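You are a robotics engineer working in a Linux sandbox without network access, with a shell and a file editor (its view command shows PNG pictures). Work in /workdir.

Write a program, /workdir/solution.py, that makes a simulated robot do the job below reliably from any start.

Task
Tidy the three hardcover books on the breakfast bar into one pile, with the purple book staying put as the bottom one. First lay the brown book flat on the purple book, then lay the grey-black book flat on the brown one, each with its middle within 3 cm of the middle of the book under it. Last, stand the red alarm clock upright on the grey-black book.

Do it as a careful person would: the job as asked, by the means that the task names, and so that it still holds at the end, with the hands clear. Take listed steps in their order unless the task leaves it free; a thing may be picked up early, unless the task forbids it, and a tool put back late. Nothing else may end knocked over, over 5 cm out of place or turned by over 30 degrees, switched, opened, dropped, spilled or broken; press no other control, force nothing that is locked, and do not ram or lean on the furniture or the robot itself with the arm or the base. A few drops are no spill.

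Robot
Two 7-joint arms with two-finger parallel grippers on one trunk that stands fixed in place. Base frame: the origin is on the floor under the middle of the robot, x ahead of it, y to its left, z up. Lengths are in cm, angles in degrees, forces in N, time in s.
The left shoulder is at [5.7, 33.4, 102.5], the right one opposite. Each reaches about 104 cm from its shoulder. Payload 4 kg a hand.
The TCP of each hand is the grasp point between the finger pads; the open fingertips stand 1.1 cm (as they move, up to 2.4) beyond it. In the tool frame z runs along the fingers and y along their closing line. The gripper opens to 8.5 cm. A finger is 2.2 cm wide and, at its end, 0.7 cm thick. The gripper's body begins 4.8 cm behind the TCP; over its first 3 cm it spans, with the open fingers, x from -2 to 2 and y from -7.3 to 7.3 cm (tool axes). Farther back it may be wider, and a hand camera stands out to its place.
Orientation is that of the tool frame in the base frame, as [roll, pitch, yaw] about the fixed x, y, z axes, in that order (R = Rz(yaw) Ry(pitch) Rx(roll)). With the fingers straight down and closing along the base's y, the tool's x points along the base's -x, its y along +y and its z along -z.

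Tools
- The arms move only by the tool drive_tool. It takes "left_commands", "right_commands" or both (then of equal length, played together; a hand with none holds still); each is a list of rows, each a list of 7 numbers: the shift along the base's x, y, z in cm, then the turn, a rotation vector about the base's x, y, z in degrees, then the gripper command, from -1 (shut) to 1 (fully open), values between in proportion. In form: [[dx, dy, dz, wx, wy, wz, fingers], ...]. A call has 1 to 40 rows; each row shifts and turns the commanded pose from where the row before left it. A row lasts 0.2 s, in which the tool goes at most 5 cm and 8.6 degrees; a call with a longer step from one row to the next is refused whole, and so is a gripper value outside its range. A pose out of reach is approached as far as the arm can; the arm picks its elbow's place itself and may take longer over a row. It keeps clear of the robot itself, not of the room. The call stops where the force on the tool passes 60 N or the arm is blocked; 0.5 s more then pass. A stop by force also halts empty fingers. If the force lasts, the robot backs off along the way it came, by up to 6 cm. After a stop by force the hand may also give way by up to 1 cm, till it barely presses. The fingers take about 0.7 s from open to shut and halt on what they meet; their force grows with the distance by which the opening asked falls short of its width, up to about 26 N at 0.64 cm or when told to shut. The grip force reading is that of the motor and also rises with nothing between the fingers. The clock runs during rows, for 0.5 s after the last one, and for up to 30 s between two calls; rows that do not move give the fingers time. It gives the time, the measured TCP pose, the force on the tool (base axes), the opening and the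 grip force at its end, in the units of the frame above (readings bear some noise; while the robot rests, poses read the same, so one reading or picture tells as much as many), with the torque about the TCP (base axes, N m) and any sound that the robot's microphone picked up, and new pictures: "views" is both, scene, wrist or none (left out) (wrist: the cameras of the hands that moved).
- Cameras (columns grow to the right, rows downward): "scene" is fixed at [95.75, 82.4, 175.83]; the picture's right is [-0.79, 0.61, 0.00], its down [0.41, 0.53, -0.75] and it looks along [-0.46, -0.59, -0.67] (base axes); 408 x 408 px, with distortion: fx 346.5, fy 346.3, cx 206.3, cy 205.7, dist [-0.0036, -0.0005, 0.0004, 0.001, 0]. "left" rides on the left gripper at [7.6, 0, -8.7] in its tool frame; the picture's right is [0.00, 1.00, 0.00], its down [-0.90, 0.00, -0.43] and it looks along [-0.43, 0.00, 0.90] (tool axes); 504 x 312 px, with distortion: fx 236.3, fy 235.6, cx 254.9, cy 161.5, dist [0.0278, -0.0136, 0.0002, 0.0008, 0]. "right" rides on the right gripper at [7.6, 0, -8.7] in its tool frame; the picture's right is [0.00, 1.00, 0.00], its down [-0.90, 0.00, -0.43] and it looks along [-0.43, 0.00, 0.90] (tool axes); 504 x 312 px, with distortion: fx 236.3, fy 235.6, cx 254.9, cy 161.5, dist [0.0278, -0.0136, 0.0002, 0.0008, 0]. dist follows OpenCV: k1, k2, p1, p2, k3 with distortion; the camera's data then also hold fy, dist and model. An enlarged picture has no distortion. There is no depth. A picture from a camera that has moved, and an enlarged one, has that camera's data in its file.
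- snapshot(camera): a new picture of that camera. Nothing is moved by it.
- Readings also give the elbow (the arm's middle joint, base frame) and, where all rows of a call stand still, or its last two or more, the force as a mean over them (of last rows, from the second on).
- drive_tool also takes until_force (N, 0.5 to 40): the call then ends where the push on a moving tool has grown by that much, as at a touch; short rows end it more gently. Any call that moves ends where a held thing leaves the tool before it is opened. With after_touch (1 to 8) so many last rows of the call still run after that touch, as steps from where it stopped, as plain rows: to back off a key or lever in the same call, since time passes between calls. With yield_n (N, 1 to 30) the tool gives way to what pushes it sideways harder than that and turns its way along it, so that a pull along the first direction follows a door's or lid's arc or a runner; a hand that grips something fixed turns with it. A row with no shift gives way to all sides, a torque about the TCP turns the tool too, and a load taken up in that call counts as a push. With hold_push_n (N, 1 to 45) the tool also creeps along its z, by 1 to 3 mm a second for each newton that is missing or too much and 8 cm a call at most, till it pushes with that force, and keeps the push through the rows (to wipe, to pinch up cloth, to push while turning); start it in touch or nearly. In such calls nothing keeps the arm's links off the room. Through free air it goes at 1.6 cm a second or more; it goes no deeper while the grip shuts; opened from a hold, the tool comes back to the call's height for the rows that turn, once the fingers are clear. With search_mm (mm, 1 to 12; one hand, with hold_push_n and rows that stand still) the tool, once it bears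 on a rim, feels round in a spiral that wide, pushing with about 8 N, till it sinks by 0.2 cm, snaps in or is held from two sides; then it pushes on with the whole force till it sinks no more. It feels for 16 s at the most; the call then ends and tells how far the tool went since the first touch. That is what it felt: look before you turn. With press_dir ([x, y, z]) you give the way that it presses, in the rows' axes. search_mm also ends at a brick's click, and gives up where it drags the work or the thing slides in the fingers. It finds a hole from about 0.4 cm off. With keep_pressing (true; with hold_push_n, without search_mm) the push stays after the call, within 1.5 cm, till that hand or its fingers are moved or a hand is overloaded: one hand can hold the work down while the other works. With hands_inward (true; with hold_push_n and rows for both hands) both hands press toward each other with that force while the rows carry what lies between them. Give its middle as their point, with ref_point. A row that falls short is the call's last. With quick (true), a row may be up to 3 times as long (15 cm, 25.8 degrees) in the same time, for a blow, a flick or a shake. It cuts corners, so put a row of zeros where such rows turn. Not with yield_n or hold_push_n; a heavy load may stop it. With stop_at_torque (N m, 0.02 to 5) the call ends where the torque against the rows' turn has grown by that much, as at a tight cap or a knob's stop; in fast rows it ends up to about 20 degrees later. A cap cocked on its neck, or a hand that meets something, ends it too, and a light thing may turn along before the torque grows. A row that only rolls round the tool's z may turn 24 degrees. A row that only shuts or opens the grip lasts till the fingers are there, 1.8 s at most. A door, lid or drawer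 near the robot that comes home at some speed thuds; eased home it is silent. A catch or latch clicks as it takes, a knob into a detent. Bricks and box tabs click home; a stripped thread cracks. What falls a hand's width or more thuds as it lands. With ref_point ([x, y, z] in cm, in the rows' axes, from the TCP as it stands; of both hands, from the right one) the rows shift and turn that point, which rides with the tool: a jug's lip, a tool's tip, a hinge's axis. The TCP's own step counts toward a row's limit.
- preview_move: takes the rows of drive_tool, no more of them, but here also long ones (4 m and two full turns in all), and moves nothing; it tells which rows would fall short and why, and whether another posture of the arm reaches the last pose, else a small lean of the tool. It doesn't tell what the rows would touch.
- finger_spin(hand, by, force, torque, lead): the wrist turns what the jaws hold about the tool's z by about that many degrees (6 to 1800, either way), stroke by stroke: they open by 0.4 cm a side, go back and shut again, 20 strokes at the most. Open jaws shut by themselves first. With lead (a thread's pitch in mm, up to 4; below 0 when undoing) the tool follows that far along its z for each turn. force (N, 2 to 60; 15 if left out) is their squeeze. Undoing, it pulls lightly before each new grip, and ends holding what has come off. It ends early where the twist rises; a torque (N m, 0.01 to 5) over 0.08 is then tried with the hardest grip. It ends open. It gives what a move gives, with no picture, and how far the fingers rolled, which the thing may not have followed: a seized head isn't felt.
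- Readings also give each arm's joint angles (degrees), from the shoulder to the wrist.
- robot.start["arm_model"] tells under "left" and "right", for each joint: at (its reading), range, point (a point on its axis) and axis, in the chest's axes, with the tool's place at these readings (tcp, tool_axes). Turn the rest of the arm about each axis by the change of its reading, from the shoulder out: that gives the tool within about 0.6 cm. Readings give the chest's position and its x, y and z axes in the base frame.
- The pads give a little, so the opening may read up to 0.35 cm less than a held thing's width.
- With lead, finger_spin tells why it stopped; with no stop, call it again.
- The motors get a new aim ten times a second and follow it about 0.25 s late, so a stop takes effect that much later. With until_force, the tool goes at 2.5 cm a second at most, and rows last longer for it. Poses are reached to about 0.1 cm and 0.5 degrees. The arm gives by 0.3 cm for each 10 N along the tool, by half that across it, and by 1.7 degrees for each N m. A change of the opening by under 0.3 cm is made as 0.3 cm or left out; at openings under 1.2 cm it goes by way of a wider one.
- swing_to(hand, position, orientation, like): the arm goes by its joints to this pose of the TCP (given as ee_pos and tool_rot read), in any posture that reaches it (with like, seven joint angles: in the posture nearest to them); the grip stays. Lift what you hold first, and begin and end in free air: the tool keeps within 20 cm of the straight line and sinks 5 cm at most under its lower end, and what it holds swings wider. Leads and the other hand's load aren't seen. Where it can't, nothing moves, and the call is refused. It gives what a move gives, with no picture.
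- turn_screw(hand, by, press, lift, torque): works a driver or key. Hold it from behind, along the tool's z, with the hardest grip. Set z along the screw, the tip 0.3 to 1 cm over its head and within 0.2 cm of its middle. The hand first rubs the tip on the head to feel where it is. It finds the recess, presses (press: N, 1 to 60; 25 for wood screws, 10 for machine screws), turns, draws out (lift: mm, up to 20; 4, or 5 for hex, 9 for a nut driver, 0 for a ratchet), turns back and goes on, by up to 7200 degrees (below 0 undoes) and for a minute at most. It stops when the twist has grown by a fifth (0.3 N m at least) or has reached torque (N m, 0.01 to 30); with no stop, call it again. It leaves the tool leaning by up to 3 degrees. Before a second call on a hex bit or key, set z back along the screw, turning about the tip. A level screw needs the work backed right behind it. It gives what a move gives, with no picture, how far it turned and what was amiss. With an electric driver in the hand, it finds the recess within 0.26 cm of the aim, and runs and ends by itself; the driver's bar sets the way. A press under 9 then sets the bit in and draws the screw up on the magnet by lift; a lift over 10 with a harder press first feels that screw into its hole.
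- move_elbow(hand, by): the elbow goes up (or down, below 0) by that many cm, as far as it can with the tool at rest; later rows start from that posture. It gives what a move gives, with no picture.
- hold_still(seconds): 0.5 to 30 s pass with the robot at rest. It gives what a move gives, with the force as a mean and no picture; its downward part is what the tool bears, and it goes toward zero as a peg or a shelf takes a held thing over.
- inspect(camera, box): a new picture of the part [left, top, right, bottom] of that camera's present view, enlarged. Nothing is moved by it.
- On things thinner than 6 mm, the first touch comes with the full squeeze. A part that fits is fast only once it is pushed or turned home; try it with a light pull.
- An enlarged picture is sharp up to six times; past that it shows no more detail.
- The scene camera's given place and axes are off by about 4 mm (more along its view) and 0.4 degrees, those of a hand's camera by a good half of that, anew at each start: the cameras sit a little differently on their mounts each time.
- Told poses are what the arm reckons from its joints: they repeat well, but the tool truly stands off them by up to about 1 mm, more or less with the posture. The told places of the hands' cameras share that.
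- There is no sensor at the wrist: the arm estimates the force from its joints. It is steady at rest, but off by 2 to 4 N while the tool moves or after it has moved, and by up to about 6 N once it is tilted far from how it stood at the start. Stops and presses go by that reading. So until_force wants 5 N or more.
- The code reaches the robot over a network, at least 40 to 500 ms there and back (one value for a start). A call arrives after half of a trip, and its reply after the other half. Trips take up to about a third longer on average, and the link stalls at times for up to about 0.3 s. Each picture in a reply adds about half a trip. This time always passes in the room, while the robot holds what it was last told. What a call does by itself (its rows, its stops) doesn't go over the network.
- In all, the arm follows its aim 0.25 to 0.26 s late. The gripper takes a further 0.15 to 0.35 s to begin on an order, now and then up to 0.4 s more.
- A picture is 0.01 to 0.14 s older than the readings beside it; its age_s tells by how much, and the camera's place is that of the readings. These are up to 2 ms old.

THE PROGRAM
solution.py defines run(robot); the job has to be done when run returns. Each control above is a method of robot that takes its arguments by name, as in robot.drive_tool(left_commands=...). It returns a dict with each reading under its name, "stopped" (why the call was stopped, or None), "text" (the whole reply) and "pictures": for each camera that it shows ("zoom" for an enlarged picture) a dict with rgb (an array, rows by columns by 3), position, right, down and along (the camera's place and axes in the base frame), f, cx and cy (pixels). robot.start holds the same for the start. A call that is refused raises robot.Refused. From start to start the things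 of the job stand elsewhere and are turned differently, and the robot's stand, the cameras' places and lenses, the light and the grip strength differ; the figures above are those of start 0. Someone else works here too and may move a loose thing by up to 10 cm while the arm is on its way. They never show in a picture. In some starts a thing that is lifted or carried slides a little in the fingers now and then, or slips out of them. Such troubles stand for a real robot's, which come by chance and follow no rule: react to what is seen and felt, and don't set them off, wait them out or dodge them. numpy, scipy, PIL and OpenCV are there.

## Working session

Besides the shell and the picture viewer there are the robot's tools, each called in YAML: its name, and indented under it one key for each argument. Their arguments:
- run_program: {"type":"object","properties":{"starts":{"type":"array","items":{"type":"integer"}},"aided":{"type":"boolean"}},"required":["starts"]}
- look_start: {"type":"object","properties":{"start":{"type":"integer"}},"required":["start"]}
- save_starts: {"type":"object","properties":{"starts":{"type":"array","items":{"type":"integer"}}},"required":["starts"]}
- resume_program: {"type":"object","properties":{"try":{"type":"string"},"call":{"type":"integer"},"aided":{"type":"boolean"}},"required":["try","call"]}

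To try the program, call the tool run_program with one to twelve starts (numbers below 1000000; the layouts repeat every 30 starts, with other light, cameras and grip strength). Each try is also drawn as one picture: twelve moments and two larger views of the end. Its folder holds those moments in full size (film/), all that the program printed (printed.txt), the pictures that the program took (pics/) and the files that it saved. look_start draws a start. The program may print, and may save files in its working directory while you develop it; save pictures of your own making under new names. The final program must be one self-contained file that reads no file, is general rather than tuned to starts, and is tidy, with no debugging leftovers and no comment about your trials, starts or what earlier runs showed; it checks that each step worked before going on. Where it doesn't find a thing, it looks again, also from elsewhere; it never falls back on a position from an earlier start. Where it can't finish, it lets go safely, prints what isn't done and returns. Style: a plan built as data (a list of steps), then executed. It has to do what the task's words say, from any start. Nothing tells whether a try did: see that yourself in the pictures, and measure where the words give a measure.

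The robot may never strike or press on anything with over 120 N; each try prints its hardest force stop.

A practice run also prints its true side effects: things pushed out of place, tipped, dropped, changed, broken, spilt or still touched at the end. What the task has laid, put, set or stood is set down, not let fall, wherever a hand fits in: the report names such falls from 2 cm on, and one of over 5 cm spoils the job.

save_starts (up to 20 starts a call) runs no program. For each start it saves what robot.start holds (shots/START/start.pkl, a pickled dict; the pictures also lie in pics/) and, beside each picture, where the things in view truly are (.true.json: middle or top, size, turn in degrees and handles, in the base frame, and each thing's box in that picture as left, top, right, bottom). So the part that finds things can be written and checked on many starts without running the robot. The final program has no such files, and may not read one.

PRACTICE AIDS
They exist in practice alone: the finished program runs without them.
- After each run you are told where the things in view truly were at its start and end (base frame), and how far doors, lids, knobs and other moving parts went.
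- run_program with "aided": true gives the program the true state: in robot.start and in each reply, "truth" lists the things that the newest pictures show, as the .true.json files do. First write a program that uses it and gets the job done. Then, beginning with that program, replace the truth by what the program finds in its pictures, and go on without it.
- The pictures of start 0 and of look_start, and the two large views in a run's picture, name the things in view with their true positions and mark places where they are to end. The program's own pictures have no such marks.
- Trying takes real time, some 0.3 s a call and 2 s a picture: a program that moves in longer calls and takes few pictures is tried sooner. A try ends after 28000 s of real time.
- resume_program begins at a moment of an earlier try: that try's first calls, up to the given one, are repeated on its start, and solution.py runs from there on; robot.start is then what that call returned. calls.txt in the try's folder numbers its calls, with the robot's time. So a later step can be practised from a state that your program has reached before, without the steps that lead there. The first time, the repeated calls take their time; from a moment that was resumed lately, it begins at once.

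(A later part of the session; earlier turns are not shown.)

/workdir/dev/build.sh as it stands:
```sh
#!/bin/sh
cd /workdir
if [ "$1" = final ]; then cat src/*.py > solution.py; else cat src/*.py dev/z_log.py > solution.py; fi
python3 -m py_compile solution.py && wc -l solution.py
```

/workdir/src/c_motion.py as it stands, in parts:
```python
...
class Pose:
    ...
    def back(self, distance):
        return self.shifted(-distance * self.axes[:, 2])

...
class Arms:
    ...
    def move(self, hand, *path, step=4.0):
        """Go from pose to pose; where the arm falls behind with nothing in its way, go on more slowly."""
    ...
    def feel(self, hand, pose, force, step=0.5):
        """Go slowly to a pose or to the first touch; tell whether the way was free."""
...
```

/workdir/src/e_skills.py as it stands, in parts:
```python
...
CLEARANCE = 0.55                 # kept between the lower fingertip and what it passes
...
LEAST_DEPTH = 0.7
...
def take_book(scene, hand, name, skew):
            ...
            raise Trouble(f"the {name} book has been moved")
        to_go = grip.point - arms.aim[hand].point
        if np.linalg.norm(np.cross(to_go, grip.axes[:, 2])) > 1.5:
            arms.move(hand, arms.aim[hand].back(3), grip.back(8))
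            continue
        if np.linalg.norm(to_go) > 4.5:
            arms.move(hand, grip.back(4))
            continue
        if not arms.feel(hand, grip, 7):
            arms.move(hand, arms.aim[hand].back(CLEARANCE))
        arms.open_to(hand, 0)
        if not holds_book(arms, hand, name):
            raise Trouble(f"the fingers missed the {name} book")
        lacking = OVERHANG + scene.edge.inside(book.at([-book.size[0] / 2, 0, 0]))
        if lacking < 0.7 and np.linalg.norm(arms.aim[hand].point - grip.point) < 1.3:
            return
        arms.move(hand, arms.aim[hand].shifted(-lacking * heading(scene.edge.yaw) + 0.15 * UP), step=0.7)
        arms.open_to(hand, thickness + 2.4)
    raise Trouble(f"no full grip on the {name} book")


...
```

```bash
cd /workdir; cat src/f_plan.py dev/z_log.py dev/lg.sh; ls runs | tail -30
```

```text
# ---------------------------------------------------------------- the plan

@dataclass
class Step:
    words: str
    do: callable
    is_done: callable
    things: tuple


PLAN = [
    Step("lay the brown book on the purple book", lay_book, book_is_on, ("brown", "purple")),
    Step("centre the brown book on the purple book", centre_book, book_is_centred, ("brown", "purple")),
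    Step("lay the grey-black book on the brown book", lay_book, book_is_on, ("grey-black", "brown")),
    Step("centre the grey-black book on the brown book", centre_book, book_is_centred, ("grey-black", "brown")),
    Step("turn the alarm clock's handle toward a hand", turn_clock, clock_is_ready, ("grey-black",)),
    Step("stand the alarm clock on the grey-black book", stand_clock, clock_is_on, ("grey-black",)),
]
MOST_ROUNDS = 22
MOST_TROUBLES = 4                # in a row


def run(robot):
    """Look, do the first step of the plan that does not hold yet, and look again, until all of them hold."""
    scene = Scene(Arms(robot))
    left_to_do, troubles = PLAN, 0
    for rounds_left in range(MOST_ROUNDS, -1, -1):
        try:
            scene.survey()
            left_to_do = [step for step in PLAN if not step.is_done(scene, *step.things)]
            if not left_to_do or not rounds_left or troubles >= MOST_TROUBLES:
                break
            print("Next:", left_to_do[0].words)
            left_to_do[0].do(scene, *left_to_do[0].things)
            troubles = 0
        except (Trouble, robot.Refused) as trouble:
            print("Trouble:", trouble)
            troubles += 1
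        stand_back(scene)
        if troubles > MOST_TROUBLES:
            break
    for step in left_to_do:
        print("Not done:", step.words)
    if not left_to_do:
        print("Done: the books are piled and the clock stands on them.")


# ======== DEV ONLY
import pickle as _pk, time as _time, traceback as _tb
np.set_printoptions(precision=2,suppress=True,linewidth=220)
_LOG=open('log.txt','w')
def _log(*a): print(*a,file=_LOG,flush=True)
_NM={220:'brown',228:'purple',200:'grey-black'}
_TR={}
def _truth(r):
    o={}
    for t in r.get('truth') or []:
        if t['name']=='book':o[_NM[round(max(t['size'])*10)]]=t
        if t['name']=='alarm clock':o['clock']=t
    return o
class _Proxy:
    def __init__(s,robot): s._r=robot; s.start=robot.start; s.Refused=robot.Refused; s.n=0; s.pics=[]; s.last=robot.start
    def __getattr__(s,k):
        f=getattr(s._r,k)
        def call(**a):
            s.n+=1
            fr=[x.name for x in _tb.extract_stack()[:-1] if x.name not in('play','follow','run','_run','<module>','<listcomp>','call','_run_code','_run_module_as_main')][-3:]
            try: r=f(**a)
            except Exception as e: _log(s.n,k,'REFUSED',e); raise
            if k=='snapshot':
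                T=_truth(r); ch=''
                for n,t in T.items():
                    if n not in _TR or np.linalg.norm(np.subtract(t['centre'],_TR[n]['centre']))>0.15 or t.get('tilt')!=_TR[n].get('tilt'):
                        ch+=f" {n}={t['centre']} yaw{t.get('yaw')} tilt{t.get('tilt')} z{t['foot_top_z']}"
                    _TR[n]=t
                _log(f"{s.n} snap {a['camera']} {fr}",'TRUTH'+ch if ch else '')
                s.pics.append((s.n,a['camera'],r['pictures'][a['camera']],r.get('truth'),{q:s.last[q] for q in s.last if q.startswith(('left_','right_'))}))
            else:
                if 'time' in r: s.last=r
                for h in SIDE:
                    if h+'_commands' in a or a.get('hand')==h:
                        _log(f"{s.n} t={r['time']} {'>'.join(fr)} {h} n={len(a.get(h+'_commands',[]))} p={r[h+'_ee_pos']} r={r[h+'_tool_rot']} F={r[h+'_ft_force']} gap={r[h+'_finger_gap']} q={[round(x) for x in r[h+'_joint angles']]}",'STOP '+str(r['stopped']).split(':',1)[-1][:45] if r['stopped'] else '')
                for l in r['text'].split('\n'):
                    if l.strip() and not l.startswith(('left_','right_','chest','time','stops so far','stopped in row')) and 'joints allow' not in l: _log('      >>',l[:250])
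            return r
        return call
_ub=Scene.update_book
def _ub2(s,views,name,**k):
    ok=_ub(s,views,name,**k); b=s.books.get(name); t=_TR.get(name)
    _log('      book',name,ok,b and b.top,b and np.round([b.yaw,b.roll,b.pitch],1),'err',b and t and b.at([0,0,-b.size[2]/2])-t['centre']); return ok
Scene.update_book=_ub2
_uc=Scene.update_clock
def _uc2(s,*a,**k):
    ok=_uc(s,*a,**k); b=s.clock; t=_TR.get('clock')
    _log('      clock',ok,b and b.foot,b and np.round([b.yaw,b.match,b.upright],2),'err',b and t and (b.foot+7.7*UP-t['centre'],round(wrap(b.yaw-t['yaw'])))); return ok
Scene.update_clock=_uc2
_run=run; _print=print
def print(*a,**k):
    if 'file' in k: return _print(*a,**k)
    _print('##',*a,file=_LOG,flush=True)
    if not str(a[0]).startswith('Next'): _print(*a)
def run(robot):
    p=_Proxy(robot)
    try: _run(p)
    except Exception: _log(_tb.format_exc()); _print(_tb.format_exc()[-600:])
    _pk.dump(p.pics,open('pics.pkl','wb'))
#!/bin/sh
# lg.sh RUN FROM TO
awk -v a=$2 -v b=$3 '/^[0-9]+ /{n=$1} n>=a && n<=b' /workdir/runs/$1/log.txt | sed -e 's/_run_module_as_main>//; s/_run_code>//; s/\[._run_code., /[/' | cut -c1-${4:-230}
022_start6
023_start13
023_start14
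023_start15
023_start16
023_start17
023_start18
023_start19
023_start2
023_start30
023_start34
023_start35
023_start6
024_start18
025_start18
026_start16
026_start30
026_start35
027_start18
027_start19
027_start30
027_start31
027_start33
027_start37
027_start38
027_start39
027_start40
027_start41
027_start42
027_start43
```

```bash
cd /workdir; grep -n "^##" runs/027_start37/log.txt; echo; for d in runs/027_*; do echo $d $(grep -c . $d/log.txt) $(grep -c STOP $d/log.txt) $(grep -c "False" $d/log.txt) $(grep -c REFUSED $d/log.txt) $(tail -5 $d/calls.txt | head -1 | cut -c1-60); done
```

```text
19:## Next: lay the brown book on the purple book
59:## Next: centre the brown book on the purple book
76:## Next: lay the grey-black book on the brown book
93:## Trouble: the grey-black book has slipped in the fingers
108:## Next: lay the grey-black book on the brown book
119:## Trouble: the fingers missed the grey-black book
130:## Next: lay the grey-black book on the brown book
170:## Next: centre the grey-black book on the brown book
187:## Next: stand the alarm clock on the grey-black book
225:## Done: the books are piled and the clock stands on them.

runs/027_start18 173 6 0 0 114 173.2 s drive_tool
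runs/027_start19 215 6 0 0 142 302.7 s drive_tool
runs/027_start30 210 6 0 0 136 221.5 s drive_tool
runs/027_start31 173 6 0 1 113 192.9 s drive_tool
runs/027_start33 211 6 0 0 137 241.5 s drive_tool
runs/027_start37 225 9 0 0 147 248.1 s drive_tool
runs/027_start38 195 6 0 0 128 243.4 s drive_tool
runs/027_start39 190 6 0 0 125 260.0 s drive_tool
runs/027_start40 170 6 1 0 111 176.1 s snapshot
runs/027_start41 275 10 0 0 181 298.0 s drive_tool
runs/027_start42 207 6 0 0 133 212.3 s drive_tool
runs/027_start43 230 8 0 0 153 279.1 s drive_tool
```

```bash
cd /workdir; sed -n 76,145p runs/027_start37/log.txt | cut -c1-260; grep -n "False" runs/027_start40/log.txt; grep -n REFUSED runs/027_start31/log.txt
```

```text
## Next: lay the grey-black book on the brown book
52 t=90.1 lay_book>move right n=1 p=[53.1, -14.99, 124.07] r=[-179.7, -30.1, -0.2] F=[-2.2, -0.9, 0.8] gap=8.5 q=[29, 8, -1, 70, 15, 76, -30] 
53 t=93.9 lay_book>take_book>move left n=15 p=[45.37, -27.02, 92.99] r=[-90.0, 0.3, -89.6] F=[0.4, 1.1, 0.4] gap=5.66 q=[76, 72, -12, 67, 104, 92, -47] 
54 snap right ['lay_book', 'take_book', 'view'] 
      book grey-black True [ 61.11 -26.92  94.7 ] [0. 0. 0.] err [0.11 0.08 0.  ]
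55 t=95.8 lay_book>take_book>move left n=1 p=[49.42, -26.98, 93.15] r=[-90.1, 0.2, -89.8] F=[1.4, -0.9, 0.0] gap=5.66 q=[73, 72, -12, 65, 107, 89, -46] 
56 snap right ['lay_book', 'take_book', 'view'] 
      book grey-black True [ 61.11 -26.89  94.7 ] [0.1 0.  0. ] err [0.11 0.11 0.  ]
57 t=98.6 lay_book>take_book>feel left n=9 p=[53.36, -27.0, 93.17] r=[-90.1, 0.2, -89.8] F=[0.7, -1.0, 1.8] gap=5.66 q=[70, 73, -10, 62, 108, 85, -44] 
58 t=101.4 lay_book>take_book>open_to left n=4 p=[53.34, -26.99, 93.08] r=[-90.1, 0.2, -89.8] F=[-0.4, -0.8, 1.5] gap=3.16 q=[70, 73, -10, 63, 108, 85, -44] 
59 t=102.7 lay_book>take_book>move left n=3 p=[51.34, -26.91, 93.21] r=[-90.7, 0.1, -89.7] F=[1.3, 1.1, -2.4] gap=3.16 q=[72, 72, -11, 64, 107, 86, -45] 
60 t=104.7 lay_book>take_book>open_to left n=4 p=[51.36, -26.92, 93.36] r=[-90.2, 0.3, -89.8] F=[1.5, 0.6, 0.2] gap=5.66 q=[72, 72, -10, 64, 107, 86, -45] 
61 snap right ['lay_book', 'take_book', 'view'] TRUTH grey-black=[59.0, -26.9, 93.1] yaw0.0 tilt90 z[91.5, 94.7]
      book grey-black True [ 59.12 -26.82  94.7 ] [0.2 0.  0. ] err [0.12 0.08 0.  ]
62 t=106.7 lay_book>take_book>feel left n=5 p=[53.45, -26.8, 93.19] r=[-90.2, 0.4, -89.8] F=[1.1, 0.4, -1.0] gap=5.66 q=[70, 72, -10, 63, 108, 84, -44] 
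63 t=108.8 lay_book>take_book>open_to left n=4 p=[53.4, -26.81, 93.07] r=[-90.3, 0.3, -89.8] F=[0.7, 0.8, -0.1] gap=3.2 q=[70, 72, -10, 63, 108, 84, -44] 
64 t=110.6 bring_book>carry>move left n=6 p=[53.41, -26.77, 101.42] r=[-90.5, 0.3, -89.9] F=[-0.1, 0.5, -5.5] gap=3.78 q=[69, 64, -11, 65, 107, 84, -38] 
## Trouble: the grey-black book has slipped in the fingers
65 t=117.6 stand_back>set_down>feel left n=40 p=[53.39, -26.86, 93.08] r=[-89.4, 0.0, -89.8] F=[2.3, -1.3, -0.3] gap=3.16 q=[71, 73, -9, 63, 108, 85, -45] STOP  the force on the tool changed by as much as 
66 t=119.0 stand_back>set_down>feel left n=3 p=[53.38, -26.86, 93.07] r=[-89.3, 0.0, -89.8] F=[0.7, -1.5, 0.5] gap=3.16 q=[71, 73, -9, 63, 108, 85, -45] STOP  the force on the tool changed by as much as 
67 t=119.9 stand_back>set_down left n=1 p=[53.38, -26.87, 93.1] r=[-89.5, 0.1, -89.8] F=[-0.2, -1.2, -1.0] gap=3.16 q=[71, 73, -9, 63, 108, 85, -45] 
68 t=121.7 stand_back>open_to left n=4 p=[53.38, -26.81, 93.05] r=[-90.2, 0.3, -89.8] F=[2.1, -0.4, -1.1] gap=4.64 q=[70, 73, -9, 63, 108, 84, -45] 
69 t=124.0 stand_back left n=4 p=[45.73, -26.85, 92.92] r=[-90.2, 0.3, -89.8] F=[2.3, -1.1, 1.2] gap=4.64 q=[77, 71, -10, 67, 104, 91, -47] 
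70 t=127.6 stand_back left n=15 p=[53.04, 22.74, 123.92] r=[179.7, -30.0, -0.1] F=[-0.9, 1.4, -0.5] gap=4.64 q=[4, 4, -15, 75, 10, 73, -19] 
71 t=129.0 survey>views_from>take_posts left n=1 p=[53.1, 22.83, 123.94] r=[-179.6, -29.8, 0.1] F=[-2.3, -0.9, -1.3] gap=8.5 q=[4, 4, -15, 74, 11, 74, -20] 
71 t=129.0 survey>views_from>take_posts right n=1 p=[53.09, -17.18, 123.97] r=[-179.9, -30.1, -0.2] F=[-0.5, -1.4, -0.2] gap=8.5 q=[26, 6, 0, 72, 13, 75, -27] 
72 snap left ['survey', 'views_from', 'view'] TRUTH grey-black=[59.9, -27.1, 93.1] yaw0.0 tilt90 z[91.5, 94.7]
73 snap right ['survey', 'views_from', 'view'] 
      clock True [77.2  24.39 91.5 ] [28.61  0.74  1.  ] err (array([-0.4 ,  0.49,  0.1 ]), 3)
      book grey-black True [ 60.05 -26.97  94.7 ] [-0.4  0.   0. ] err [0.15 0.13 0.  ]
      book brown True [61.2   2.77 97.8 ] [0.8 0.  0. ] err [-0.1   0.17  0.  ]
      book purple True [61.33  2.85 94.4 ] [0.2 0.  0. ] err [-0.17  0.25 -0.05]
## Next: lay the grey-black book on the brown book
74 t=131.0 lay_book>move right n=1 p=[53.05, -14.92, 124.01] r=[-179.9, -30.1, -0.2] F=[-1.6, 0.9, 0.3] gap=8.5 q=[29, 8, -1, 70, 15, 76, -30] 
75 t=134.6 lay_book>take_book>move left n=15 p=[45.34, -26.85, 93.11] r=[-89.7, -0.1, -89.7] F=[-0.1, 0.2, 0.8] gap=5.66 q=[76, 72, -12, 67, 105, 92, -47] 
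76 snap right ['lay_book', 'take_book', 'view'] 
      book grey-black True [ 60.05 -26.97  94.7 ] [-0.7  0.   0. ] err [0.15 0.13 0.  ]
77 t=135.8 lay_book>take_book>move left n=1 p=[49.41, -26.77, 92.98] r=[-89.8, 0.1, -90.5] F=[2.6, 1.2, -1.5] gap=5.66 q=[73, 72, -10, 67, 107, 88, -47] 
78 snap right ['lay_book', 'take_book', 'view'] 
      book grey-black True [ 60.05 -26.95  94.7 ] [-0.6  0.   0. ] err [0.15 0.15 0.  ]
79 t=137.5 lay_book>take_book>feel left n=9 p=[50.17, -26.66, 93.06] r=[-89.8, 0.1, -90.5] F=[0.2, 0.0, -0.6] gap=5.66 q=[73, 72, -10, 67, 107, 87, -47] STOP  the force on the tool changed by as much as 
80 t=138.4 lay_book>take_book>move left n=1 p=[49.65, -26.74, 93.09] r=[-89.8, 0.1, -90.5] F=[3.0, -1.4, -0.7] gap=5.66 q=[73, 71, -10, 67, 107, 88, -47] 
81 t=140.6 lay_book>take_book>open_to left n=4 p=[49.66, -26.74, 93.05] r=[-89.8, 0.1, -90.5] F=[3.0, -1.4, -0.8] gap=0.0 q=[73, 72, -10, 67, 107, 88, -47] 
## Trouble: the fingers missed the grey-black book
82 t=141.7 stand_back left n=2 p=[45.75, -26.65, 93.11] r=[-89.8, 0.1, -90.5] F=[2.2, 1.0, -0.7] gap=0.0 q=[76, 71, -11, 69, 105, 91, -48] 
83 t=146.1 stand_back left n=15 p=[53.08, 22.92, 123.88] r=[-179.5, -29.7, -0.4] F=[-1.0, -2.2, 0.5] gap=0.0 q=[5, 4, -14, 75, 11, 73, -19] 
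84 t=148.2 survey>views_from>take_posts left n=1 p=[53.05, 22.85, 124.12] r=[179.9, -30.0, 0.1] F=[-2.1, -2.3, -0.3] gap=8.5 q=[5, 4, -14, 74, 10, 73, -19] 
84 t=148.2 survey>views_from>take_posts right n=1 p=[53.07, -17.19, 123.98] r=[-179.9, -30.1, -0.2] F=[-0.3, -0.4, 1.2] gap=8.5 q=[26, 6, 0, 72, 13, 75, -27] 
85 snap left ['survey', 'views_from', 'view'] 
86 snap right ['survey', 'views_from', 'view'] 
      clock True [77.18 24.45 91.5 ] [28.82  0.74  1.  ] err (array([-0.42,  0.55,  0.1 ]), 3)
      book grey-black True [ 60.05 -26.92  94.7 ] [-0.4  0.   0. ] err [0.15 0.18 0.  ]
      book brown True [61.19  2.8  97.8 ] [1.1 0.  0. ] err [-0.11  0.2   0.  ]
      book purple True [61.33  2.85 94.4 ] [0.2 0.  0. ] err [-0.17  0.25 -0.05]
## Next: lay the grey-black book on the brown book
87 t=150.1 lay_book>move right n=1 p=[53.06, -14.96, 124.04] r=[-179.9, -30.1, -0.2] F=[-1.2, -0.6, 2.5] gap=8.5 q=[28, 8, -1, 70, 15, 76, -30] 
88 t=153.8 lay_book>take_book>move left n=15 p=[45.37, -26.78, 93.29] r=[-89.9, -0.2, -90.2] F=[1.5, 1.7, -0.7] gap=5.62 q=[76, 71, -12, 68, 105, 92, -48] 
89 snap right ['lay_book', 'take_book', 'view'] 
      book grey-black True [ 60.1  -26.96  94.7 ] [-0.5  0.   0. ] err [0.2  0.14 0.  ]
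90 t=155.1 lay_book>take_book>move left n=1 p=[49.47, -26.75, 93.2] r=[-89.9, -0.1, -90.2] F=[2.7, -1.2, -0.7] gap=5.62 q=[73, 72, -10, 66, 107, 88, -47] 
91 snap right ['lay_book', 'take_book', 'view'] 
      book grey-black True [ 60.09 -26.96  94.7 ] [-0.6  0.   0. ] err [0.19 0.14 0.  ]
92 t=157.7 lay_book>take_book>feel left n=8 p=[53.42, -26.8, 93.1] r=[-90.0, -0.1, -90.3] F=[2.3, 1.0, -2.0] gap=5.62 q=[70, 72, -9, 64, 108, 84, -46] 
93 t=160.5 lay_book>take_book>open_to left n=4 p=[53.43, -26.79, 93.12] r=[-90.2, -0.1, -90.4] F=[-0.4, -1.3, -0.9] gap=3.16 q=[70, 72, -9, 64, 108, 84, -46] 
94 t=161.6 lay_book>take_book>move left n=2 p=[52.32, -26.76, 93.23] r=[-90.7, 0.0, -90.3] F=[1.3, 1.1, -2.2] gap=3.16 q=[71, 72, -10, 65, 108, 85, -46] 
95 t=163.6 lay_book>take_book>open_to left n=4 p=[52.35, -26.76, 93.43] r=[-90.0, -0.3, -90.3] F=[2.1, -0.2, 0.5] gap=5.66 q=[71, 72, -10, 65, 108, 86, -46] 
96 snap right ['lay_book', 'take_book', 'view'] TRUTH grey-black=[58.9, -27.0, 93.1] yaw0.0 tilt90 z[91.5, 94.7]
      book grey-black True [ 59.01 -26.9   94.7 ] [-0.4  0.   0. ] err [0.11 0.1  0.  ]
97 t=165.0 lay_book>take_book>feel left n=2 p=[53.38, -26.73, 93.19] r=[-90.0, -0.3, -90.3] F=[1.7, 0.8, -0.1] gap=5.66 q=[70, 72, -10, 64, 109, 84, -46] 
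98 t=167.1 lay_book>take_book>open_to left n=4 p=[53.36, -26.72, 93.09] r=[-90.2, -0.2, -90.3] F=[1.7, 0.6, 0.2] gap=3.16 q=[70, 72, -10, 64, 109, 84, -46] 
152:      book grey-black False [ 66.52   1.89 101.  ] [0.2 0.  0. ] err [ 0.02 -0.31  0.  ]
165:115 swing_to REFUSED it found no way there; nothing moved
```

```bash
cd /workdir; cat dev/ed.py; cp -r src dev/src_v027; python3 - <<'E'
p='src/e_skills.py'
s=open(p).read()
old="""        if not arms.feel(hand, grip, 7):
            arms.move(hand, arms.aim[hand].back(CLEARANCE))
"""
new="""        if not arms.feel(hand, grip, 7):
            arms.move(hand, arms.aim[hand].back(CLEARANCE))
            if np.linalg.norm(arms.aim[hand].point - grip.point) > depth - LEAST_DEPTH:
                continue
"""
assert old in s
open(p,'w').write(s.replace(old,new))
E
sh dev/build.sh
```

```text
def sub(p,a,b,new):
    p='/workdir/'+p; s=open(p).read(); i=s.index(a); j=s.index(b,i) if b else len(s)
    open(p,'w').write(s[:i]+new+s[j:])
def rep(p,a,b):
    p='/workdir/'+p; s=open(p).read(); assert s.count(a)==1,(s.count(a),a); open(p,'w').write(s.replace(a,b))
1241 solution.py
```

```bash
cd /workdir; sed -i 's/grip.point) > depth - LEAST_DEPTH:/grip.point) > depth:/' src/e_skills.py; sh dev/build.sh
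```

```text
1241 solution.py
```

run_program:
  starts: [32,36,44,45,46,47,48,49,60,61,62,63]
  aided: true

```text
start 32: the program ran to its end; ended at 264 s after 155 calls; force stops 0; side effects: none; picture: runs/028_start32/film.png
truly, at the start (base frame, cm): book middle [66.8, 29.5, 93.2], turned -46.0 degrees; book middle [66.5, 2.6, 93.0], turned 0.0 degrees; book middle [66.0, -27.0, 93.1], turned 0.0 degrees; alarm clock middle [84.2, -4.7, 99.1], turned 5.0 degrees
truly, at the end (base frame, cm): book middle [66.3, 2.6, 96.1], turned 4.0 degrees; book middle [66.5, 2.6, 93.0], turned 1.0 degrees; book middle [66.6, 2.0, 99.4], turned 3.0 degrees; alarm clock middle [66.9, 2.2, 108.6], turned 51.0 degrees
truly, parts that move: kitchen scale tare button slides from 0 (shut) to 2 (open) mm: -0 at the start, -0 to -0 on the way, -0 at the end; kitchen faucet tap lever turns from 0 (shut) to 40 (open) degrees: -0 at the start, -0 to -0 on the way, -0 at the end; kitchen faucet spout turns from 0 (shut) to 60 (open) degrees: 40 at the start, 40 to 40 on the way, 40 at the end
Trouble: the brown book has been moved
Done: the books are piled and the clock stands on them.

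start 36: the program ran to its end; ended at 217 s after 134 calls; force stops 0; side effects: none; picture: runs/028_start36/film.png
truly, at the start (base frame, cm): book middle [66.8, 34.5, 93.2], turned -46.0 degrees; book middle [66.5, 7.6, 93.0], turned 0.0 degrees; book middle [66.0, -22.0, 93.1], turned 0.0 degrees; alarm clock middle [81.6, 20.0, 99.1], turned 158.0 degrees
truly, at the end (base frame, cm): book middle [66.7, 7.6, 96.1], turned 1.0 degrees; book middle [66.5, 7.6, 93.0], turned 0.0 degrees; book middle [66.6, 7.3, 99.4], turned -1.0 degrees; alarm clock middle [67.0, 8.0, 108.6], turned 118.0 degrees
truly, parts that move: kitchen scale tare button slides from 0 (shut) to 2 (open) mm: -0 at the start, -0 to -0 on the way, -0 at the end
Done: the books are piled and the clock stands on them.

start 44: the program ran to its end; ended at 194 s after 116 calls; force stops 0; side effects: none; picture: runs/028_start44/film.png
truly, at the start (base frame, cm): book middle [61.8, 29.5, 93.2], turned -46.0 degrees; book middle [61.5, 2.6, 93.0], turned 0.0 degrees; book middle [61.0, -27.0, 93.1], turned 0.0 degrees; alarm clock middle [77.6, -7.5, 99.1], turned -175.0 degrees
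truly, at the end (base frame, cm): book middle [61.5, 2.7, 96.1], turned 1.0 degrees; book middle [61.5, 2.6, 93.0], turned 0.0 degrees; book middle [61.8, 2.3, 99.4], turned -1.0 degrees; alarm clock middle [60.7, 3.3, 108.6], turned -174.0 degrees
truly, parts that move: kitchen scale tare button slides from 0 (shut) to 2 (open) mm: -0 at the start, -0 to -0 on the way, -0 at the end; kitchen faucet tap lever turns from 0 (shut) to 40 (open) degrees: -0 at the start, -0 to -0 on the way, -0 at the end; kitchen faucet spout turns from 0 (shut) to 60 (open) degrees: 40 at the start, 40 to 40 on the way, 40 at the end
Done: the books are piled and the clock stands on them.

start 45: the program ran to its end; ended at 241 s after 133 calls; force stops 0; side effects: none; picture: runs/028_start45/film.png
truly, at the start (base frame, cm): book middle [66.8, 29.5, 93.2], turned -46.0 degrees; book middle [66.5, 2.6, 93.0], turned 0.0 degrees; book middle [66.0, -27.0, 93.1], turned 0.0 degrees; alarm clock middle [79.9, -14.4, 99.1], turned 6.0 degrees
truly, at the end (base frame, cm): book middle [66.6, 2.5, 96.1], turned 4.0 degrees; book middle [66.5, 2.6, 93.0], turned 2.0 degrees; book middle [66.8, 2.2, 99.4], turned 5.0 degrees; alarm clock middle [67.1, 1.6, 108.6], turned 49.0 degrees
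truly, parts that move: kitchen scale tare button slides from 0 (shut) to 2 (open) mm: -0 at the start, -0 to -0 on the way, -0 at the end; kitchen faucet tap lever turns from 0 (shut) to 40 (open) degrees: -0 at the start, -0 to -0 on the way, -0 at the end
Done: the books are piled and the clock stands on them.

start 46: the program ran to its end; ended at 223 s after 135 calls; force stops 0; side effects: none; picture: runs/028_start46/film.png
truly, at the start (base frame, cm): book middle [71.8, 24.5, 93.2], turned -46.0 degrees; book middle [71.5, -2.4, 93.0], turned 0.0 degrees; book middle [71.0, -32.0, 93.1], turned 0.0 degrees; alarm clock middle [86.7, 9.4, 99.1], turned 157.0 degrees
truly, at the end (base frame, cm): book middle [71.5, -2.7, 96.1], turned 3.0 degrees; book middle [71.5, -2.4, 93.0], turned 2.0 degrees; book middle [71.6, -3.0, 99.4], turned 3.0 degrees; alarm clock middle [71.6, -2.7, 108.6], turned 127.0 degrees
truly, parts that move: kitchen scale tare button slides from 0 (shut) to 2 (open) mm: -0 at the start, -0 to -0 on the way, -0 at the end
Done: the books are piled and the clock stands on them.

start 47: the program ran to its end; ended at 196 s after 120 calls; force stops 0; side effects: none; picture: runs/028_start47/film.png
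truly, at the start (base frame, cm): book middle [66.8, 24.5, 93.2], turned -46.0 degrees; book middle [66.5, -2.4, 93.0], turned 0.0 degrees; book middle [66.0, -32.0, 93.1], turned 0.0 degrees; alarm clock middle [83.1, -11.2, 99.1], turned 70.0 degrees
truly, at the end (base frame, cm): book middle [66.3, -2.2, 96.1], turned -5.0 degrees; book middle [66.5, -2.4, 93.0], turned -2.0 degrees; book middle [66.6, -1.9, 99.4], turned -7.0 degrees; alarm clock middle [66.9, -1.2, 108.6], turned 68.0 degrees
truly, parts that move: kitchen scale tare button slides from 0 (shut) to 2 (open) mm: -0 at the start, -0 to -0 on the way, -0 at the end; kitchen faucet tap lever turns from 0 (shut) to 40 (open) degrees: -0 at the start, -0 to -0 on the way, -0 at the end; kitchen faucet spout turns from 0 (shut) to 60 (open) degrees: 40 at the start, 40 to 40 on the way, 40 at the end
Done: the books are piled and the clock stands on them.

start 48: the program ran to its end; ended at 222 s after 118 calls; force stops 0; side effects: none; picture: runs/028_start48/film.png
truly, at the start (base frame, cm): book middle [66.8, 34.5, 93.2], turned -46.0 degrees; book middle [66.5, 7.6, 93.0], turned 0.0 degrees; book middle [66.0, -22.0, 93.1], turned 0.0 degrees; alarm clock middle [81.4, 16.8, 99.1], turned -137.0 degrees
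truly, at the end (base frame, cm): book middle [66.7, 7.8, 96.1], turned -2.0 degrees; book middle [66.5, 7.6, 93.0], turned -2.0 degrees; book middle [66.9, 7.9, 99.4], turned -3.0 degrees; alarm clock middle [66.8, 8.2, 108.6], turned -139.0 degrees
truly, parts that move: kitchen scale tare button slides from 0 (shut) to 2 (open) mm: -0 at the start, -0 to -0 on the way, -0 at the end
Done: the books are piled and the clock stands on them.

start 49: the program ran to its end; ended at 226 s after 137 calls; force stops 0; side effects: none; picture: runs/028_start49/film.png
truly, at the start (base frame, cm): book middle [71.8, 34.5, 93.2], turned -46.0 degrees; book middle [71.5, 7.6, 93.0], turned 0.0 degrees; book middle [71.0, -22.0, 93.1], turned 0.0 degrees; alarm clock middle [88.8, -1.6, 99.1], turned 165.0 degrees
truly, at the end (base frame, cm): book middle [72.4, 6.7, 96.1], turned 13.0 degrees; book middle [71.5, 7.6, 93.0], turned 6.0 degrees; book middle [73.0, 6.9, 99.4], turned 12.0 degrees; alarm clock middle [73.4, 7.4, 108.6], turned 134.0 degrees
truly, parts that move: kitchen scale tare button slides from 0 (shut) to 2 (open) mm: -0 at the start, -0 to -0 on the way, -0 at the end; kitchen faucet tap lever turns from 0 (shut) to 40 (open) degrees: -0 at the start, -0 to -0 on the way, -0 at the end; kitchen faucet spout turns from 0 (shut) to 60 (open) degrees: 40 at the start, 40 to 40 on the way, 40 at the end
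Done: the books are piled and the clock stands on them.

start 60: the program ran to its end; ended at 203 s after 129 calls; force stops 0; side effects: none; picture: runs/028_start60/film.png
truly, at the start (base frame, cm): book middle [71.8, 34.5, 93.2], turned -46.0 degrees; book middle [71.5, 7.6, 93.0], turned 0.0 degrees; book middle [71.0, -22.0, 93.1], turned 0.0 degrees; alarm clock middle [87.0, 17.7, 99.1], turned 49.0 degrees
truly, at the end (base frame, cm): book middle [71.4, 7.6, 96.1], turned 3.0 degrees; book middle [71.5, 7.6, 93.0], turned 1.0 degrees; book middle [71.7, 7.6, 99.4], turned 6.0 degrees; alarm clock middle [73.0, 6.5, 108.6], turned 47.0 degrees
truly, parts that move: kitchen scale tare button slides from 0 (shut) to 2 (open) mm: -0 at the start, -0 to -0 on the way, -0 at the end
Done: the books are piled and the clock stands on them.

start 61: the program ran to its end; ended at 217 s after 118 calls; force stops 0; side effects: none; picture: runs/028_start61/film.png
truly, at the start (base frame, cm): book middle [66.8, 29.5, 93.2], turned -46.0 degrees; book middle [66.5, 2.6, 93.0], turned 0.0 degrees; book middle [66.0, -27.0, 93.1], turned 0.0 degrees; alarm clock middle [85.5, 11.0, 99.1], turned 89.0 degrees
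truly, at the end (base frame, cm): book middle [66.8, 2.1, 96.1], turned 6.0 degrees; book middle [66.5, 2.6, 93.0], turned 4.0 degrees; book middle [66.6, 1.7, 99.4], turned 7.0 degrees; alarm clock middle [67.0, 1.5, 108.6], turned 90.0 degrees
truly, parts that move: kitchen scale tare button slides from 0 (shut) to 2 (open) mm: -0 at the start, -0 to -0 on the way, -0 at the end
Done: the books are piled and the clock stands on them.

start 62: the program ran to its end; ended at 484 s after 270 calls; force stops 0; side effects: none; picture: runs/028_start62/film.png
truly, at the start (base frame, cm): book middle [66.8, 29.5, 93.2], turned -46.0 degrees; book middle [66.5, 2.6, 93.0], turned 0.0 degrees; book middle [66.0, -27.0, 93.1], turned 0.0 degrees; alarm clock middle [84.2, -4.7, 99.1], turned 5.0 degrees
truly, at the end (base frame, cm): book middle [67.3, 2.1, 96.1], turned -7.0 degrees; book middle [66.5, 2.6, 93.0], turned 1.0 degrees; book middle [67.8, 2.8, 99.4], turned -9.0 degrees; alarm clock middle [68.4, 2.9, 108.6], turned 54.0 degrees
truly, parts that move: kitchen scale tare button slides from 0 (shut) to 2 (open) mm: -0 at the start, -0 to -0 on the way, -0 at the end; kitchen faucet tap lever turns from 0 (shut) to 40 (open) degrees: -0 at the start, -0 to -0 on the way, -0 at the end; kitchen faucet spout turns from 0 (shut) to 60 (open) degrees: 40 at the start, 40 to 40 on the way, 40 at the end
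Trouble: no full grip on the brown book
Trouble: no full grip on the brown book
Trouble: no full grip on the brown book
Done: the books are piled and the clock stands on them.

start 63: the program ran to its end; ended at 258 s after 131 calls; force stops 0; side effects: none; picture: runs/028_start63/film.png
truly, at the start (base frame, cm): book middle [66.8, 34.5, 93.2], turned -46.0 degrees; book middle [66.5, 7.6, 93.0], turned 0.0 degrees; book middle [66.0, -22.0, 93.1], turned 0.0 degrees; alarm clock middle [84.2, 12.9, 99.1], turned 61.0 degrees
truly, at the end (base frame, cm): book middle [66.9, 7.5, 96.1], turned -1.0 degrees; book middle [66.5, 7.6, 93.0], turned 0.0 degrees; book middle [67.1, 7.5, 99.4], turned -2.0 degrees; alarm clock middle [67.1, 7.8, 108.6], turned 61.0 degrees
truly, parts that move: kitchen scale tare button slides from 0 (shut) to 2 (open) mm: -0 at the start, -0 to -0 on the way, -0 at the end; kitchen faucet tap lever turns from 0 (shut) to 40 (open) degrees: -0 at the start, -0 to -0 on the way, -0 at the end
Done: the books are piled and the clock stands on them.
```

```bash
cd /workdir; grep -n "^##" runs/028_start62/log.txt; sed -n 12,90p runs/028_start62/log.txt | cut -c1-220
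```

```text
19:## Next: lay the brown book on the purple book
67:## Trouble: no full grip on the brown book
78:## Next: lay the brown book on the purple book
126:## Trouble: no full grip on the brown book
137:## Next: lay the brown book on the purple book
185:## Trouble: no full grip on the brown book
196:## Next: lay the brown book on the purple book
238:## Next: centre the brown book on the purple book
255:## Next: lay the grey-black book on the brown book
295:## Next: centre the grey-black book on the brown book
312:## Next: turn the alarm clock's handle toward a hand
337:## Next: stand the alarm clock on the grey-black book
375:## Done: the books are piled and the clock stands on them.
9 t=23.1 survey>views_from>take_posts right n=1 p=[59.18, -17.25, 123.98] r=[-179.9, -30.1, -0.1] F=[-1.9, 0.8, -1.2] gap=8.52 q=[10, 15, -18, 62, 18, 77, -27] 
10 snap left ['survey', 'views_from', 'view'] 
11 snap right ['survey', 'views_from', 'view'] 
      clock True [84.87 -4.56 91.5 ] [7.81 0.67 1.  ] err (array([0.67, 0.14, 0.1 ]), 3)
      book grey-black True [ 66.42 -27.13  94.7 ] [-0.4  0.   0. ] err [ 0.42 -0.13  0.  ]
      book brown True [67.52 29.56 94.9 ] [-0.7  0.   0. ] err [0.72 0.06 0.  ]
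      book purple True [67.08  2.58 94.4 ] [0.1 0.  0. ] err [ 0.58 -0.02 -0.05]
## Next: lay the brown book on the purple book
12 t=26.8 lay_book>move left n=1 p=[59.29, 18.82, 124.03] r=[-179.9, -30.0, -0.1] F=[1.4, -1.7, 0.8] gap=8.52 q=[14, 14, -10, 62, 14, 76, -23] 
13 t=30.5 lay_book>take_book>move right n=14 p=[51.83, 28.21, 93.21] r=[90.2, -0.3, 99.2] F=[-3.1, -1.6, -3.8] gap=5.84 q=[74, 68, -1, 74, 110, 76, -55] 
14 snap left ['lay_book', 'take_book', 'view'] 
      book brown True [67.57 29.47 94.9 ] [-0.  0.  0.] err [ 0.77 -0.03  0.  ]
15 t=32.1 lay_book>take_book>move right n=1 p=[55.78, 28.6, 93.22] r=[90.0, -0.3, 99.8] F=[-2.5, -0.1, -4.7] gap=5.84 q=[71, 69, 0, 71, 112, 72, -54] 
16 snap left ['lay_book', 'take_book', 'view'] 
      book brown True [67.58 29.47 94.9 ] [-0.2  0.   0. ] err [ 0.78 -0.03  0.  ]
17 t=35.4 lay_book>take_book>feel right n=9 p=[58.97, 29.2, 93.18] r=[90.3, -0.1, 99.9] F=[-3.1, -0.2, -3.5] gap=5.8 q=[69, 71, 1, 66, 113, 68, -52] STOP  the force on the tool changed by as much as 
18 t=36.4 lay_book>take_book>move right n=1 p=[58.48, 29.01, 93.19] r=[90.2, -0.1, 99.9] F=[-1.8, 0.1, -4.2] gap=5.84 q=[69, 70, 1, 67, 113, 69, -52] 
19 t=38.6 lay_book>take_book>open_to right n=4 p=[58.46, 29.01, 93.19] r=[90.2, 0.0, 100.0] F=[-2.1, 0.3, -4.6] gap=3.36 q=[69, 70, 1, 67, 113, 69, -52] 
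20 t=39.8 lay_book>take_book>move right n=2 p=[57.06, 29.14, 93.19] r=[90.3, 0.0, 99.9] F=[-1.0, -0.8, -7.8] gap=3.36 q=[70, 70, 1, 68, 112, 70, -52] 
21 t=42.0 lay_book>take_book>open_to right n=4 p=[57.2, 29.03, 93.31] r=[90.2, -0.1, 99.9] F=[-1.9, -1.1, -3.9] gap=5.84 q=[70, 70, 1, 68, 112, 70, -53] 
22 snap left ['lay_book', 'take_book', 'view'] TRUTH brown=[65.5, 29.6, 93.2] yaw-31.0 tilt90 z[91.5, 94.9]
      book brown True [66.18 29.59 94.9 ] [-0.1  0.   0. ] err [ 0.68 -0.01  0.  ]
23 t=44.5 lay_book>take_book>feel right n=6 p=[58.97, 29.39, 93.26] r=[90.2, -0.1, 99.8] F=[-3.7, -1.3, -4.4] gap=5.84 q=[69, 71, 1, 66, 113, 68, -51] STOP  the force on the tool changed by as much as 
24 t=45.5 lay_book>take_book>move right n=1 p=[58.49, 29.22, 93.22] r=[90.2, -0.1, 99.9] F=[-2.6, -0.1, -4.1] gap=5.84 q=[70, 71, 1, 67, 113, 68, -52] 
25 t=47.7 lay_book>take_book>open_to right n=4 p=[58.45, 29.32, 93.18] r=[90.3, -0.1, 99.8] F=[-2.2, -0.2, -4.0] gap=3.36 q=[70, 71, 1, 66, 113, 68, -52] 
26 t=48.7 lay_book>take_book>move right n=1 p=[58.44, 29.28, 93.19] r=[90.3, -0.1, 99.9] F=[-2.3, -0.5, -6.5] gap=3.36 q=[70, 71, 1, 67, 113, 68, -52] 
27 t=50.7 lay_book>take_book>open_to right n=4 p=[58.51, 29.29, 93.36] r=[90.2, 0.0, 99.9] F=[-2.1, -0.8, -4.2] gap=5.8 q=[70, 70, 2, 66, 113, 68, -52] 
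28 snap left ['lay_book', 'take_book', 'view'] 
      book brown True [66.2  29.58 94.9 ] [-0.1  0.   0. ] err [ 0.7  -0.02  0.  ]
29 t=52.8 lay_book>take_book>feel right n=3 p=[58.97, 29.4, 93.27] r=[90.2, 0.0, 99.8] F=[-4.3, -1.6, -4.4] gap=5.84 q=[69, 71, 2, 66, 113, 68, -51] STOP  the force on the tool changed by as much as 
30 t=53.8 lay_book>take_book>move right n=1 p=[58.53, 29.21, 93.34] r=[90.2, 0.0, 99.9] F=[-3.2, -1.2, -4.3] gap=5.84 q=[70, 70, 2, 67, 113, 68, -52] 
31 t=56.7 lay_book>take_book>open_to right n=4 p=[58.5, 29.22, 93.21] r=[90.5, 0.0, 99.9] F=[-2.6, -0.9, -4.0] gap=3.36 q=[70, 70, 2, 67, 113, 68, -52] 
32 t=57.7 lay_book>take_book>move right n=1 p=[58.54, 29.21, 93.34] r=[91.0, -0.1, 99.9] F=[-2.0, -0.6, -5.4] gap=3.36 q=[69, 70, 1, 67, 112, 68, -51] 
33 t=60.5 lay_book>take_book>open_to right n=4 p=[58.57, 29.3, 93.4] r=[90.0, -0.1, 99.9] F=[-3.2, 0.1, -3.7] gap=5.84 q=[70, 71, 2, 66, 113, 68, -52] 
34 snap left ['lay_book', 'take_book', 'view'] 
      book brown True [66.18 29.57 94.9 ] [-0.1  0.   0. ] err [ 0.68 -0.03  0.  ]
35 t=62.6 lay_book>take_book>feel right n=3 p=[58.94, 29.37, 93.33] r=[90.0, -0.1, 99.9] F=[-4.1, -0.6, -4.2] gap=5.8 q=[69, 71, 2, 66, 113, 68, -52] STOP  the force on the tool changed by as much as 
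36 t=63.6 lay_book>take_book>move right n=1 p=[58.55, 29.24, 93.34] r=[90.0, -0.1, 99.9] F=[-2.7, -0.8, -4.5] gap=5.84 q=[70, 71, 2, 66, 113, 68, -52] 
37 t=66.5 lay_book>take_book>open_to right n=4 p=[58.49, 29.26, 93.24] r=[90.4, 0.0, 99.9] F=[-4.0, -0.7, -4.7] gap=3.36 q=[70, 71, 2, 66, 112, 68, -52] 
38 t=67.7 lay_book>take_book>move right n=1 p=[58.61, 29.27, 93.35] r=[90.9, -0.1, 100.0] F=[-3.4, -0.2, -5.8] gap=3.36 q=[69, 70, 2, 67, 112, 68, -51] 
39 t=70.6 lay_book>take_book>open_to right n=4 p=[58.62, 29.3, 93.43] r=[89.9, -0.1, 100.0] F=[-3.8, -0.9, -3.0] gap=5.8 q=[70, 71, 2, 66, 113, 68, -52] 
40 snap left ['lay_book', 'take_book', 'view'] 
      book brown True [66.25 29.56 94.9 ] [0.1 0.  0. ] err [ 0.65 -0.04  0.  ]
41 t=72.7 lay_book>take_book>feel right n=3 p=[58.99, 29.41, 93.41] r=[90.0, -0.1, 99.9] F=[-4.3, -1.2, -2.8] gap=5.8 q=[69, 71, 2, 66, 113, 68, -52] STOP  the force on the tool changed by as much as 
42 t=73.7 lay_book>take_book>move right n=1 p=[58.53, 29.19, 93.38] r=[89.9, -0.1, 100.0] F=[-2.9, 0.1, -3.1] gap=5.8 q=[70, 70, 2, 67, 113, 68, -52] 
43 t=76.6 lay_book>take_book>open_to right n=4 p=[58.55, 29.22, 93.25] r=[90.5, 0.0, 100.0] F=[-2.3, 0.3, -3.6] gap=3.36 q=[70, 70, 2, 67, 112, 68, -52] 
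44 t=77.6 lay_book>take_book>move right n=1 p=[58.55, 29.21, 93.39] r=[91.0, -0.1, 100.0] F=[-2.0, -0.1, -5.2] gap=3.36 q=[70, 70, 2, 67, 112, 68, -52] 
45 t=80.3 lay_book>take_book>open_to right n=4 p=[58.54, 29.21, 93.52] r=[90.0, -0.1, 100.0] F=[-2.3, 0.1, -3.0] gap=5.8 q=[70, 70, 2, 67, 113, 68, -52] 
46 snap left ['lay_book', 'take_book', 'view'] 
      book brown True [66.25 29.56 94.9 ] [0.2 0.  0. ] err [ 0.65 -0.04  0.  ]
47 t=82.4 lay_book>take_book>feel right n=3 p=[59.01, 29.33, 93.46] r=[90.1, -0.1, 99.9] F=[-4.1, -1.6, -3.7] gap=5.8 q=[69, 71, 2, 66, 113, 68, -52] STOP  the force on the tool changed by as much as 
48 t=83.4 lay_book>take_book>move right n=1 p=[58.53, 29.23, 93.32] r=[90.0, -0.1, 100.0] F=[-1.7, -1.3, -5.0] gap=5.8 q=[70, 70, 2, 67, 113, 68, -52] 
49 t=85.6 lay_book>take_book>open_to right n=4 p=[58.49, 29.23, 93.26] r=[90.6, 0.0, 100.0] F=[-1.8, -0.7, -4.2] gap=3.36 q=[70, 70, 2, 67, 112, 68, -52] 
50 t=87.4 lay_book>take_book>move right n=1 p=[58.5, 29.19, 93.42] r=[91.2, -0.1, 100.0] F=[-2.2, -0.8, -11.7] gap=3.36 q=[70, 70, 2, 67, 112, 67, -52] 
51 t=91.2 lay_book>take_book>open_to right n=4 p=[58.47, 29.22, 93.31] r=[90.1, -0.1, 100.5] F=[-2.3, -1.0, -3.6] gap=5.8 q=[70, 70, 2, 68, 113, 68, -53] 
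## Trouble: no full grip on the brown book
52 t=92.9 stand_back right n=4 p=[52.34, 28.17, 93.48] r=[90.2, -0.1, 100.1] F=[-3.2, -0.4, -6.0] gap=5.8 q=[75, 68, 1, 75, 110, 74, -56] 
53 t=96.5 stand_back right n=14 p=[59.22, -17.27, 124.16] r=[-179.5, -30.2, -0.1] F=[0.6, 0.1, -1.7] gap=5.8 q=[14, 15, -12, 62, 15, 76, -25] 
54 t=98.0 survey>views_from>take_posts left n=1 p=[59.2, 22.59, 123.97] r=[180.0, -30.0, 0.0] F=[1.6, -2.6, 0.7] gap=8.52 q=[9, 12, -9, 65, 11, 74, -17] 
54 t=98.0 survey>views_from>take_posts right n=1 p=[59.25, -17.5, 123.88] r=[179.6, -29.7, -0.2] F=[-0.5, -0.3, -1.3] gap=8.52 q=[15, 15, -12, 61, 16, 77, -25] 
55 snap left ['survey', 'views_from', 'view'] 
56 snap right ['survey', 'views_from', 'view'] 
      clock True [84.82 -4.31 91.5 ] [7.65 0.68 1.  ] err (array([0.62, 0.39, 0.1 ]), 3)
      book grey-black True [ 66.46 -27.16  94.7 ] [-0.4  0.   0. ] err [ 0.46 -0.16  0.  ]
      book brown True [66.14 29.55 94.9 ] [-0.1  0.   0. ] err [0.64 0.05 0.  ]
      book purple True [67.09  2.64 94.4 ] [0.3 0.  0. ] err [ 0.59  0.04 -0.05]
## Next: lay the brown book on the purple book
57 t=100.7 lay_book>move left n=1 p=[59.23, 18.85, 124.0] r=[-179.9, -30.0, 0.1] F=[1.4, -2.2, 1.2] gap=8.52 q=[14, 14, -10, 63, 14, 76, -23] 
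58 t=104.4 lay_book>take_book>move right n=14 p=[51.93, 27.99, 93.05] r=[89.5, 0.1, 99.7] F=[-2.7, -0.2, -4.4] gap=5.8 q=[75, 68, 2, 75, 110, 74, -56] 
59 snap left ['lay_book', 'take_book', 'view'] 
      book brown True [66.2  29.55 94.9 ] [0.4 0.  0. ] err [0.7  0.05 0.  ]
60 t=106.1 lay_book>take_book>move right n=1 p=[55.94, 28.57, 93.11] r=[89.6, 0.0, 100.1] F=[-3.2, -0.8, -5.1] gap=5.8 q=[72, 70, 3, 71, 112, 70, -55] 
61 snap left ['lay_book', 'take_book', 'view'] 
      book brown True [66.2  29.54 94.9 ] [0.4 0.  0. ] err [0.7  0.04 0.  ]
62 t=109.2 lay_book>take_book>feel right n=8 p=[58.94, 29.17, 93.1] r=[89.9, 0.1, 100.0] F=[-4.0, -1.8, -3.3] gap=5.8 q=[70, 71, 4, 66, 112, 67, -53] STOP  the force on the tool changed by as much as 
63 t=110.2 lay_book>take_book>move right n=1 p=[58.4, 29.11, 93.05] r=[89.9, 0.2, 100.2] F=[-1.4, -0.8, -4.8] gap=5.8 q=[70, 71, 4, 67, 112, 68, -53] 
64 t=112.4 lay_book>take_book>open_to right n=4 p=[58.41, 29.01, 93.16] r=[89.8, 0.2, 100.5] F=[-2.7, 0.6, -3.0] gap=3.36 q=[70, 70, 4, 68, 113, 68, -54] 
65 t=113.4 lay_book>take_book>move right n=1 p=[58.41, 29.02, 93.16] r=[89.8, 0.2, 100.5] F=[-3.9, -0.4, -4.8] gap=3.36 q=[70, 70, 4, 68, 113, 68, -54] 
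66 t=115.6 lay_book>take_book>open_to right n=4 p=[58.46, 29.0, 93.21] r=[89.8, 0.2, 100.5] F=[-2.1, 0.4, -5.3] gap=5.8 q=[70, 70, 4, 68, 113, 68, -54] 
```

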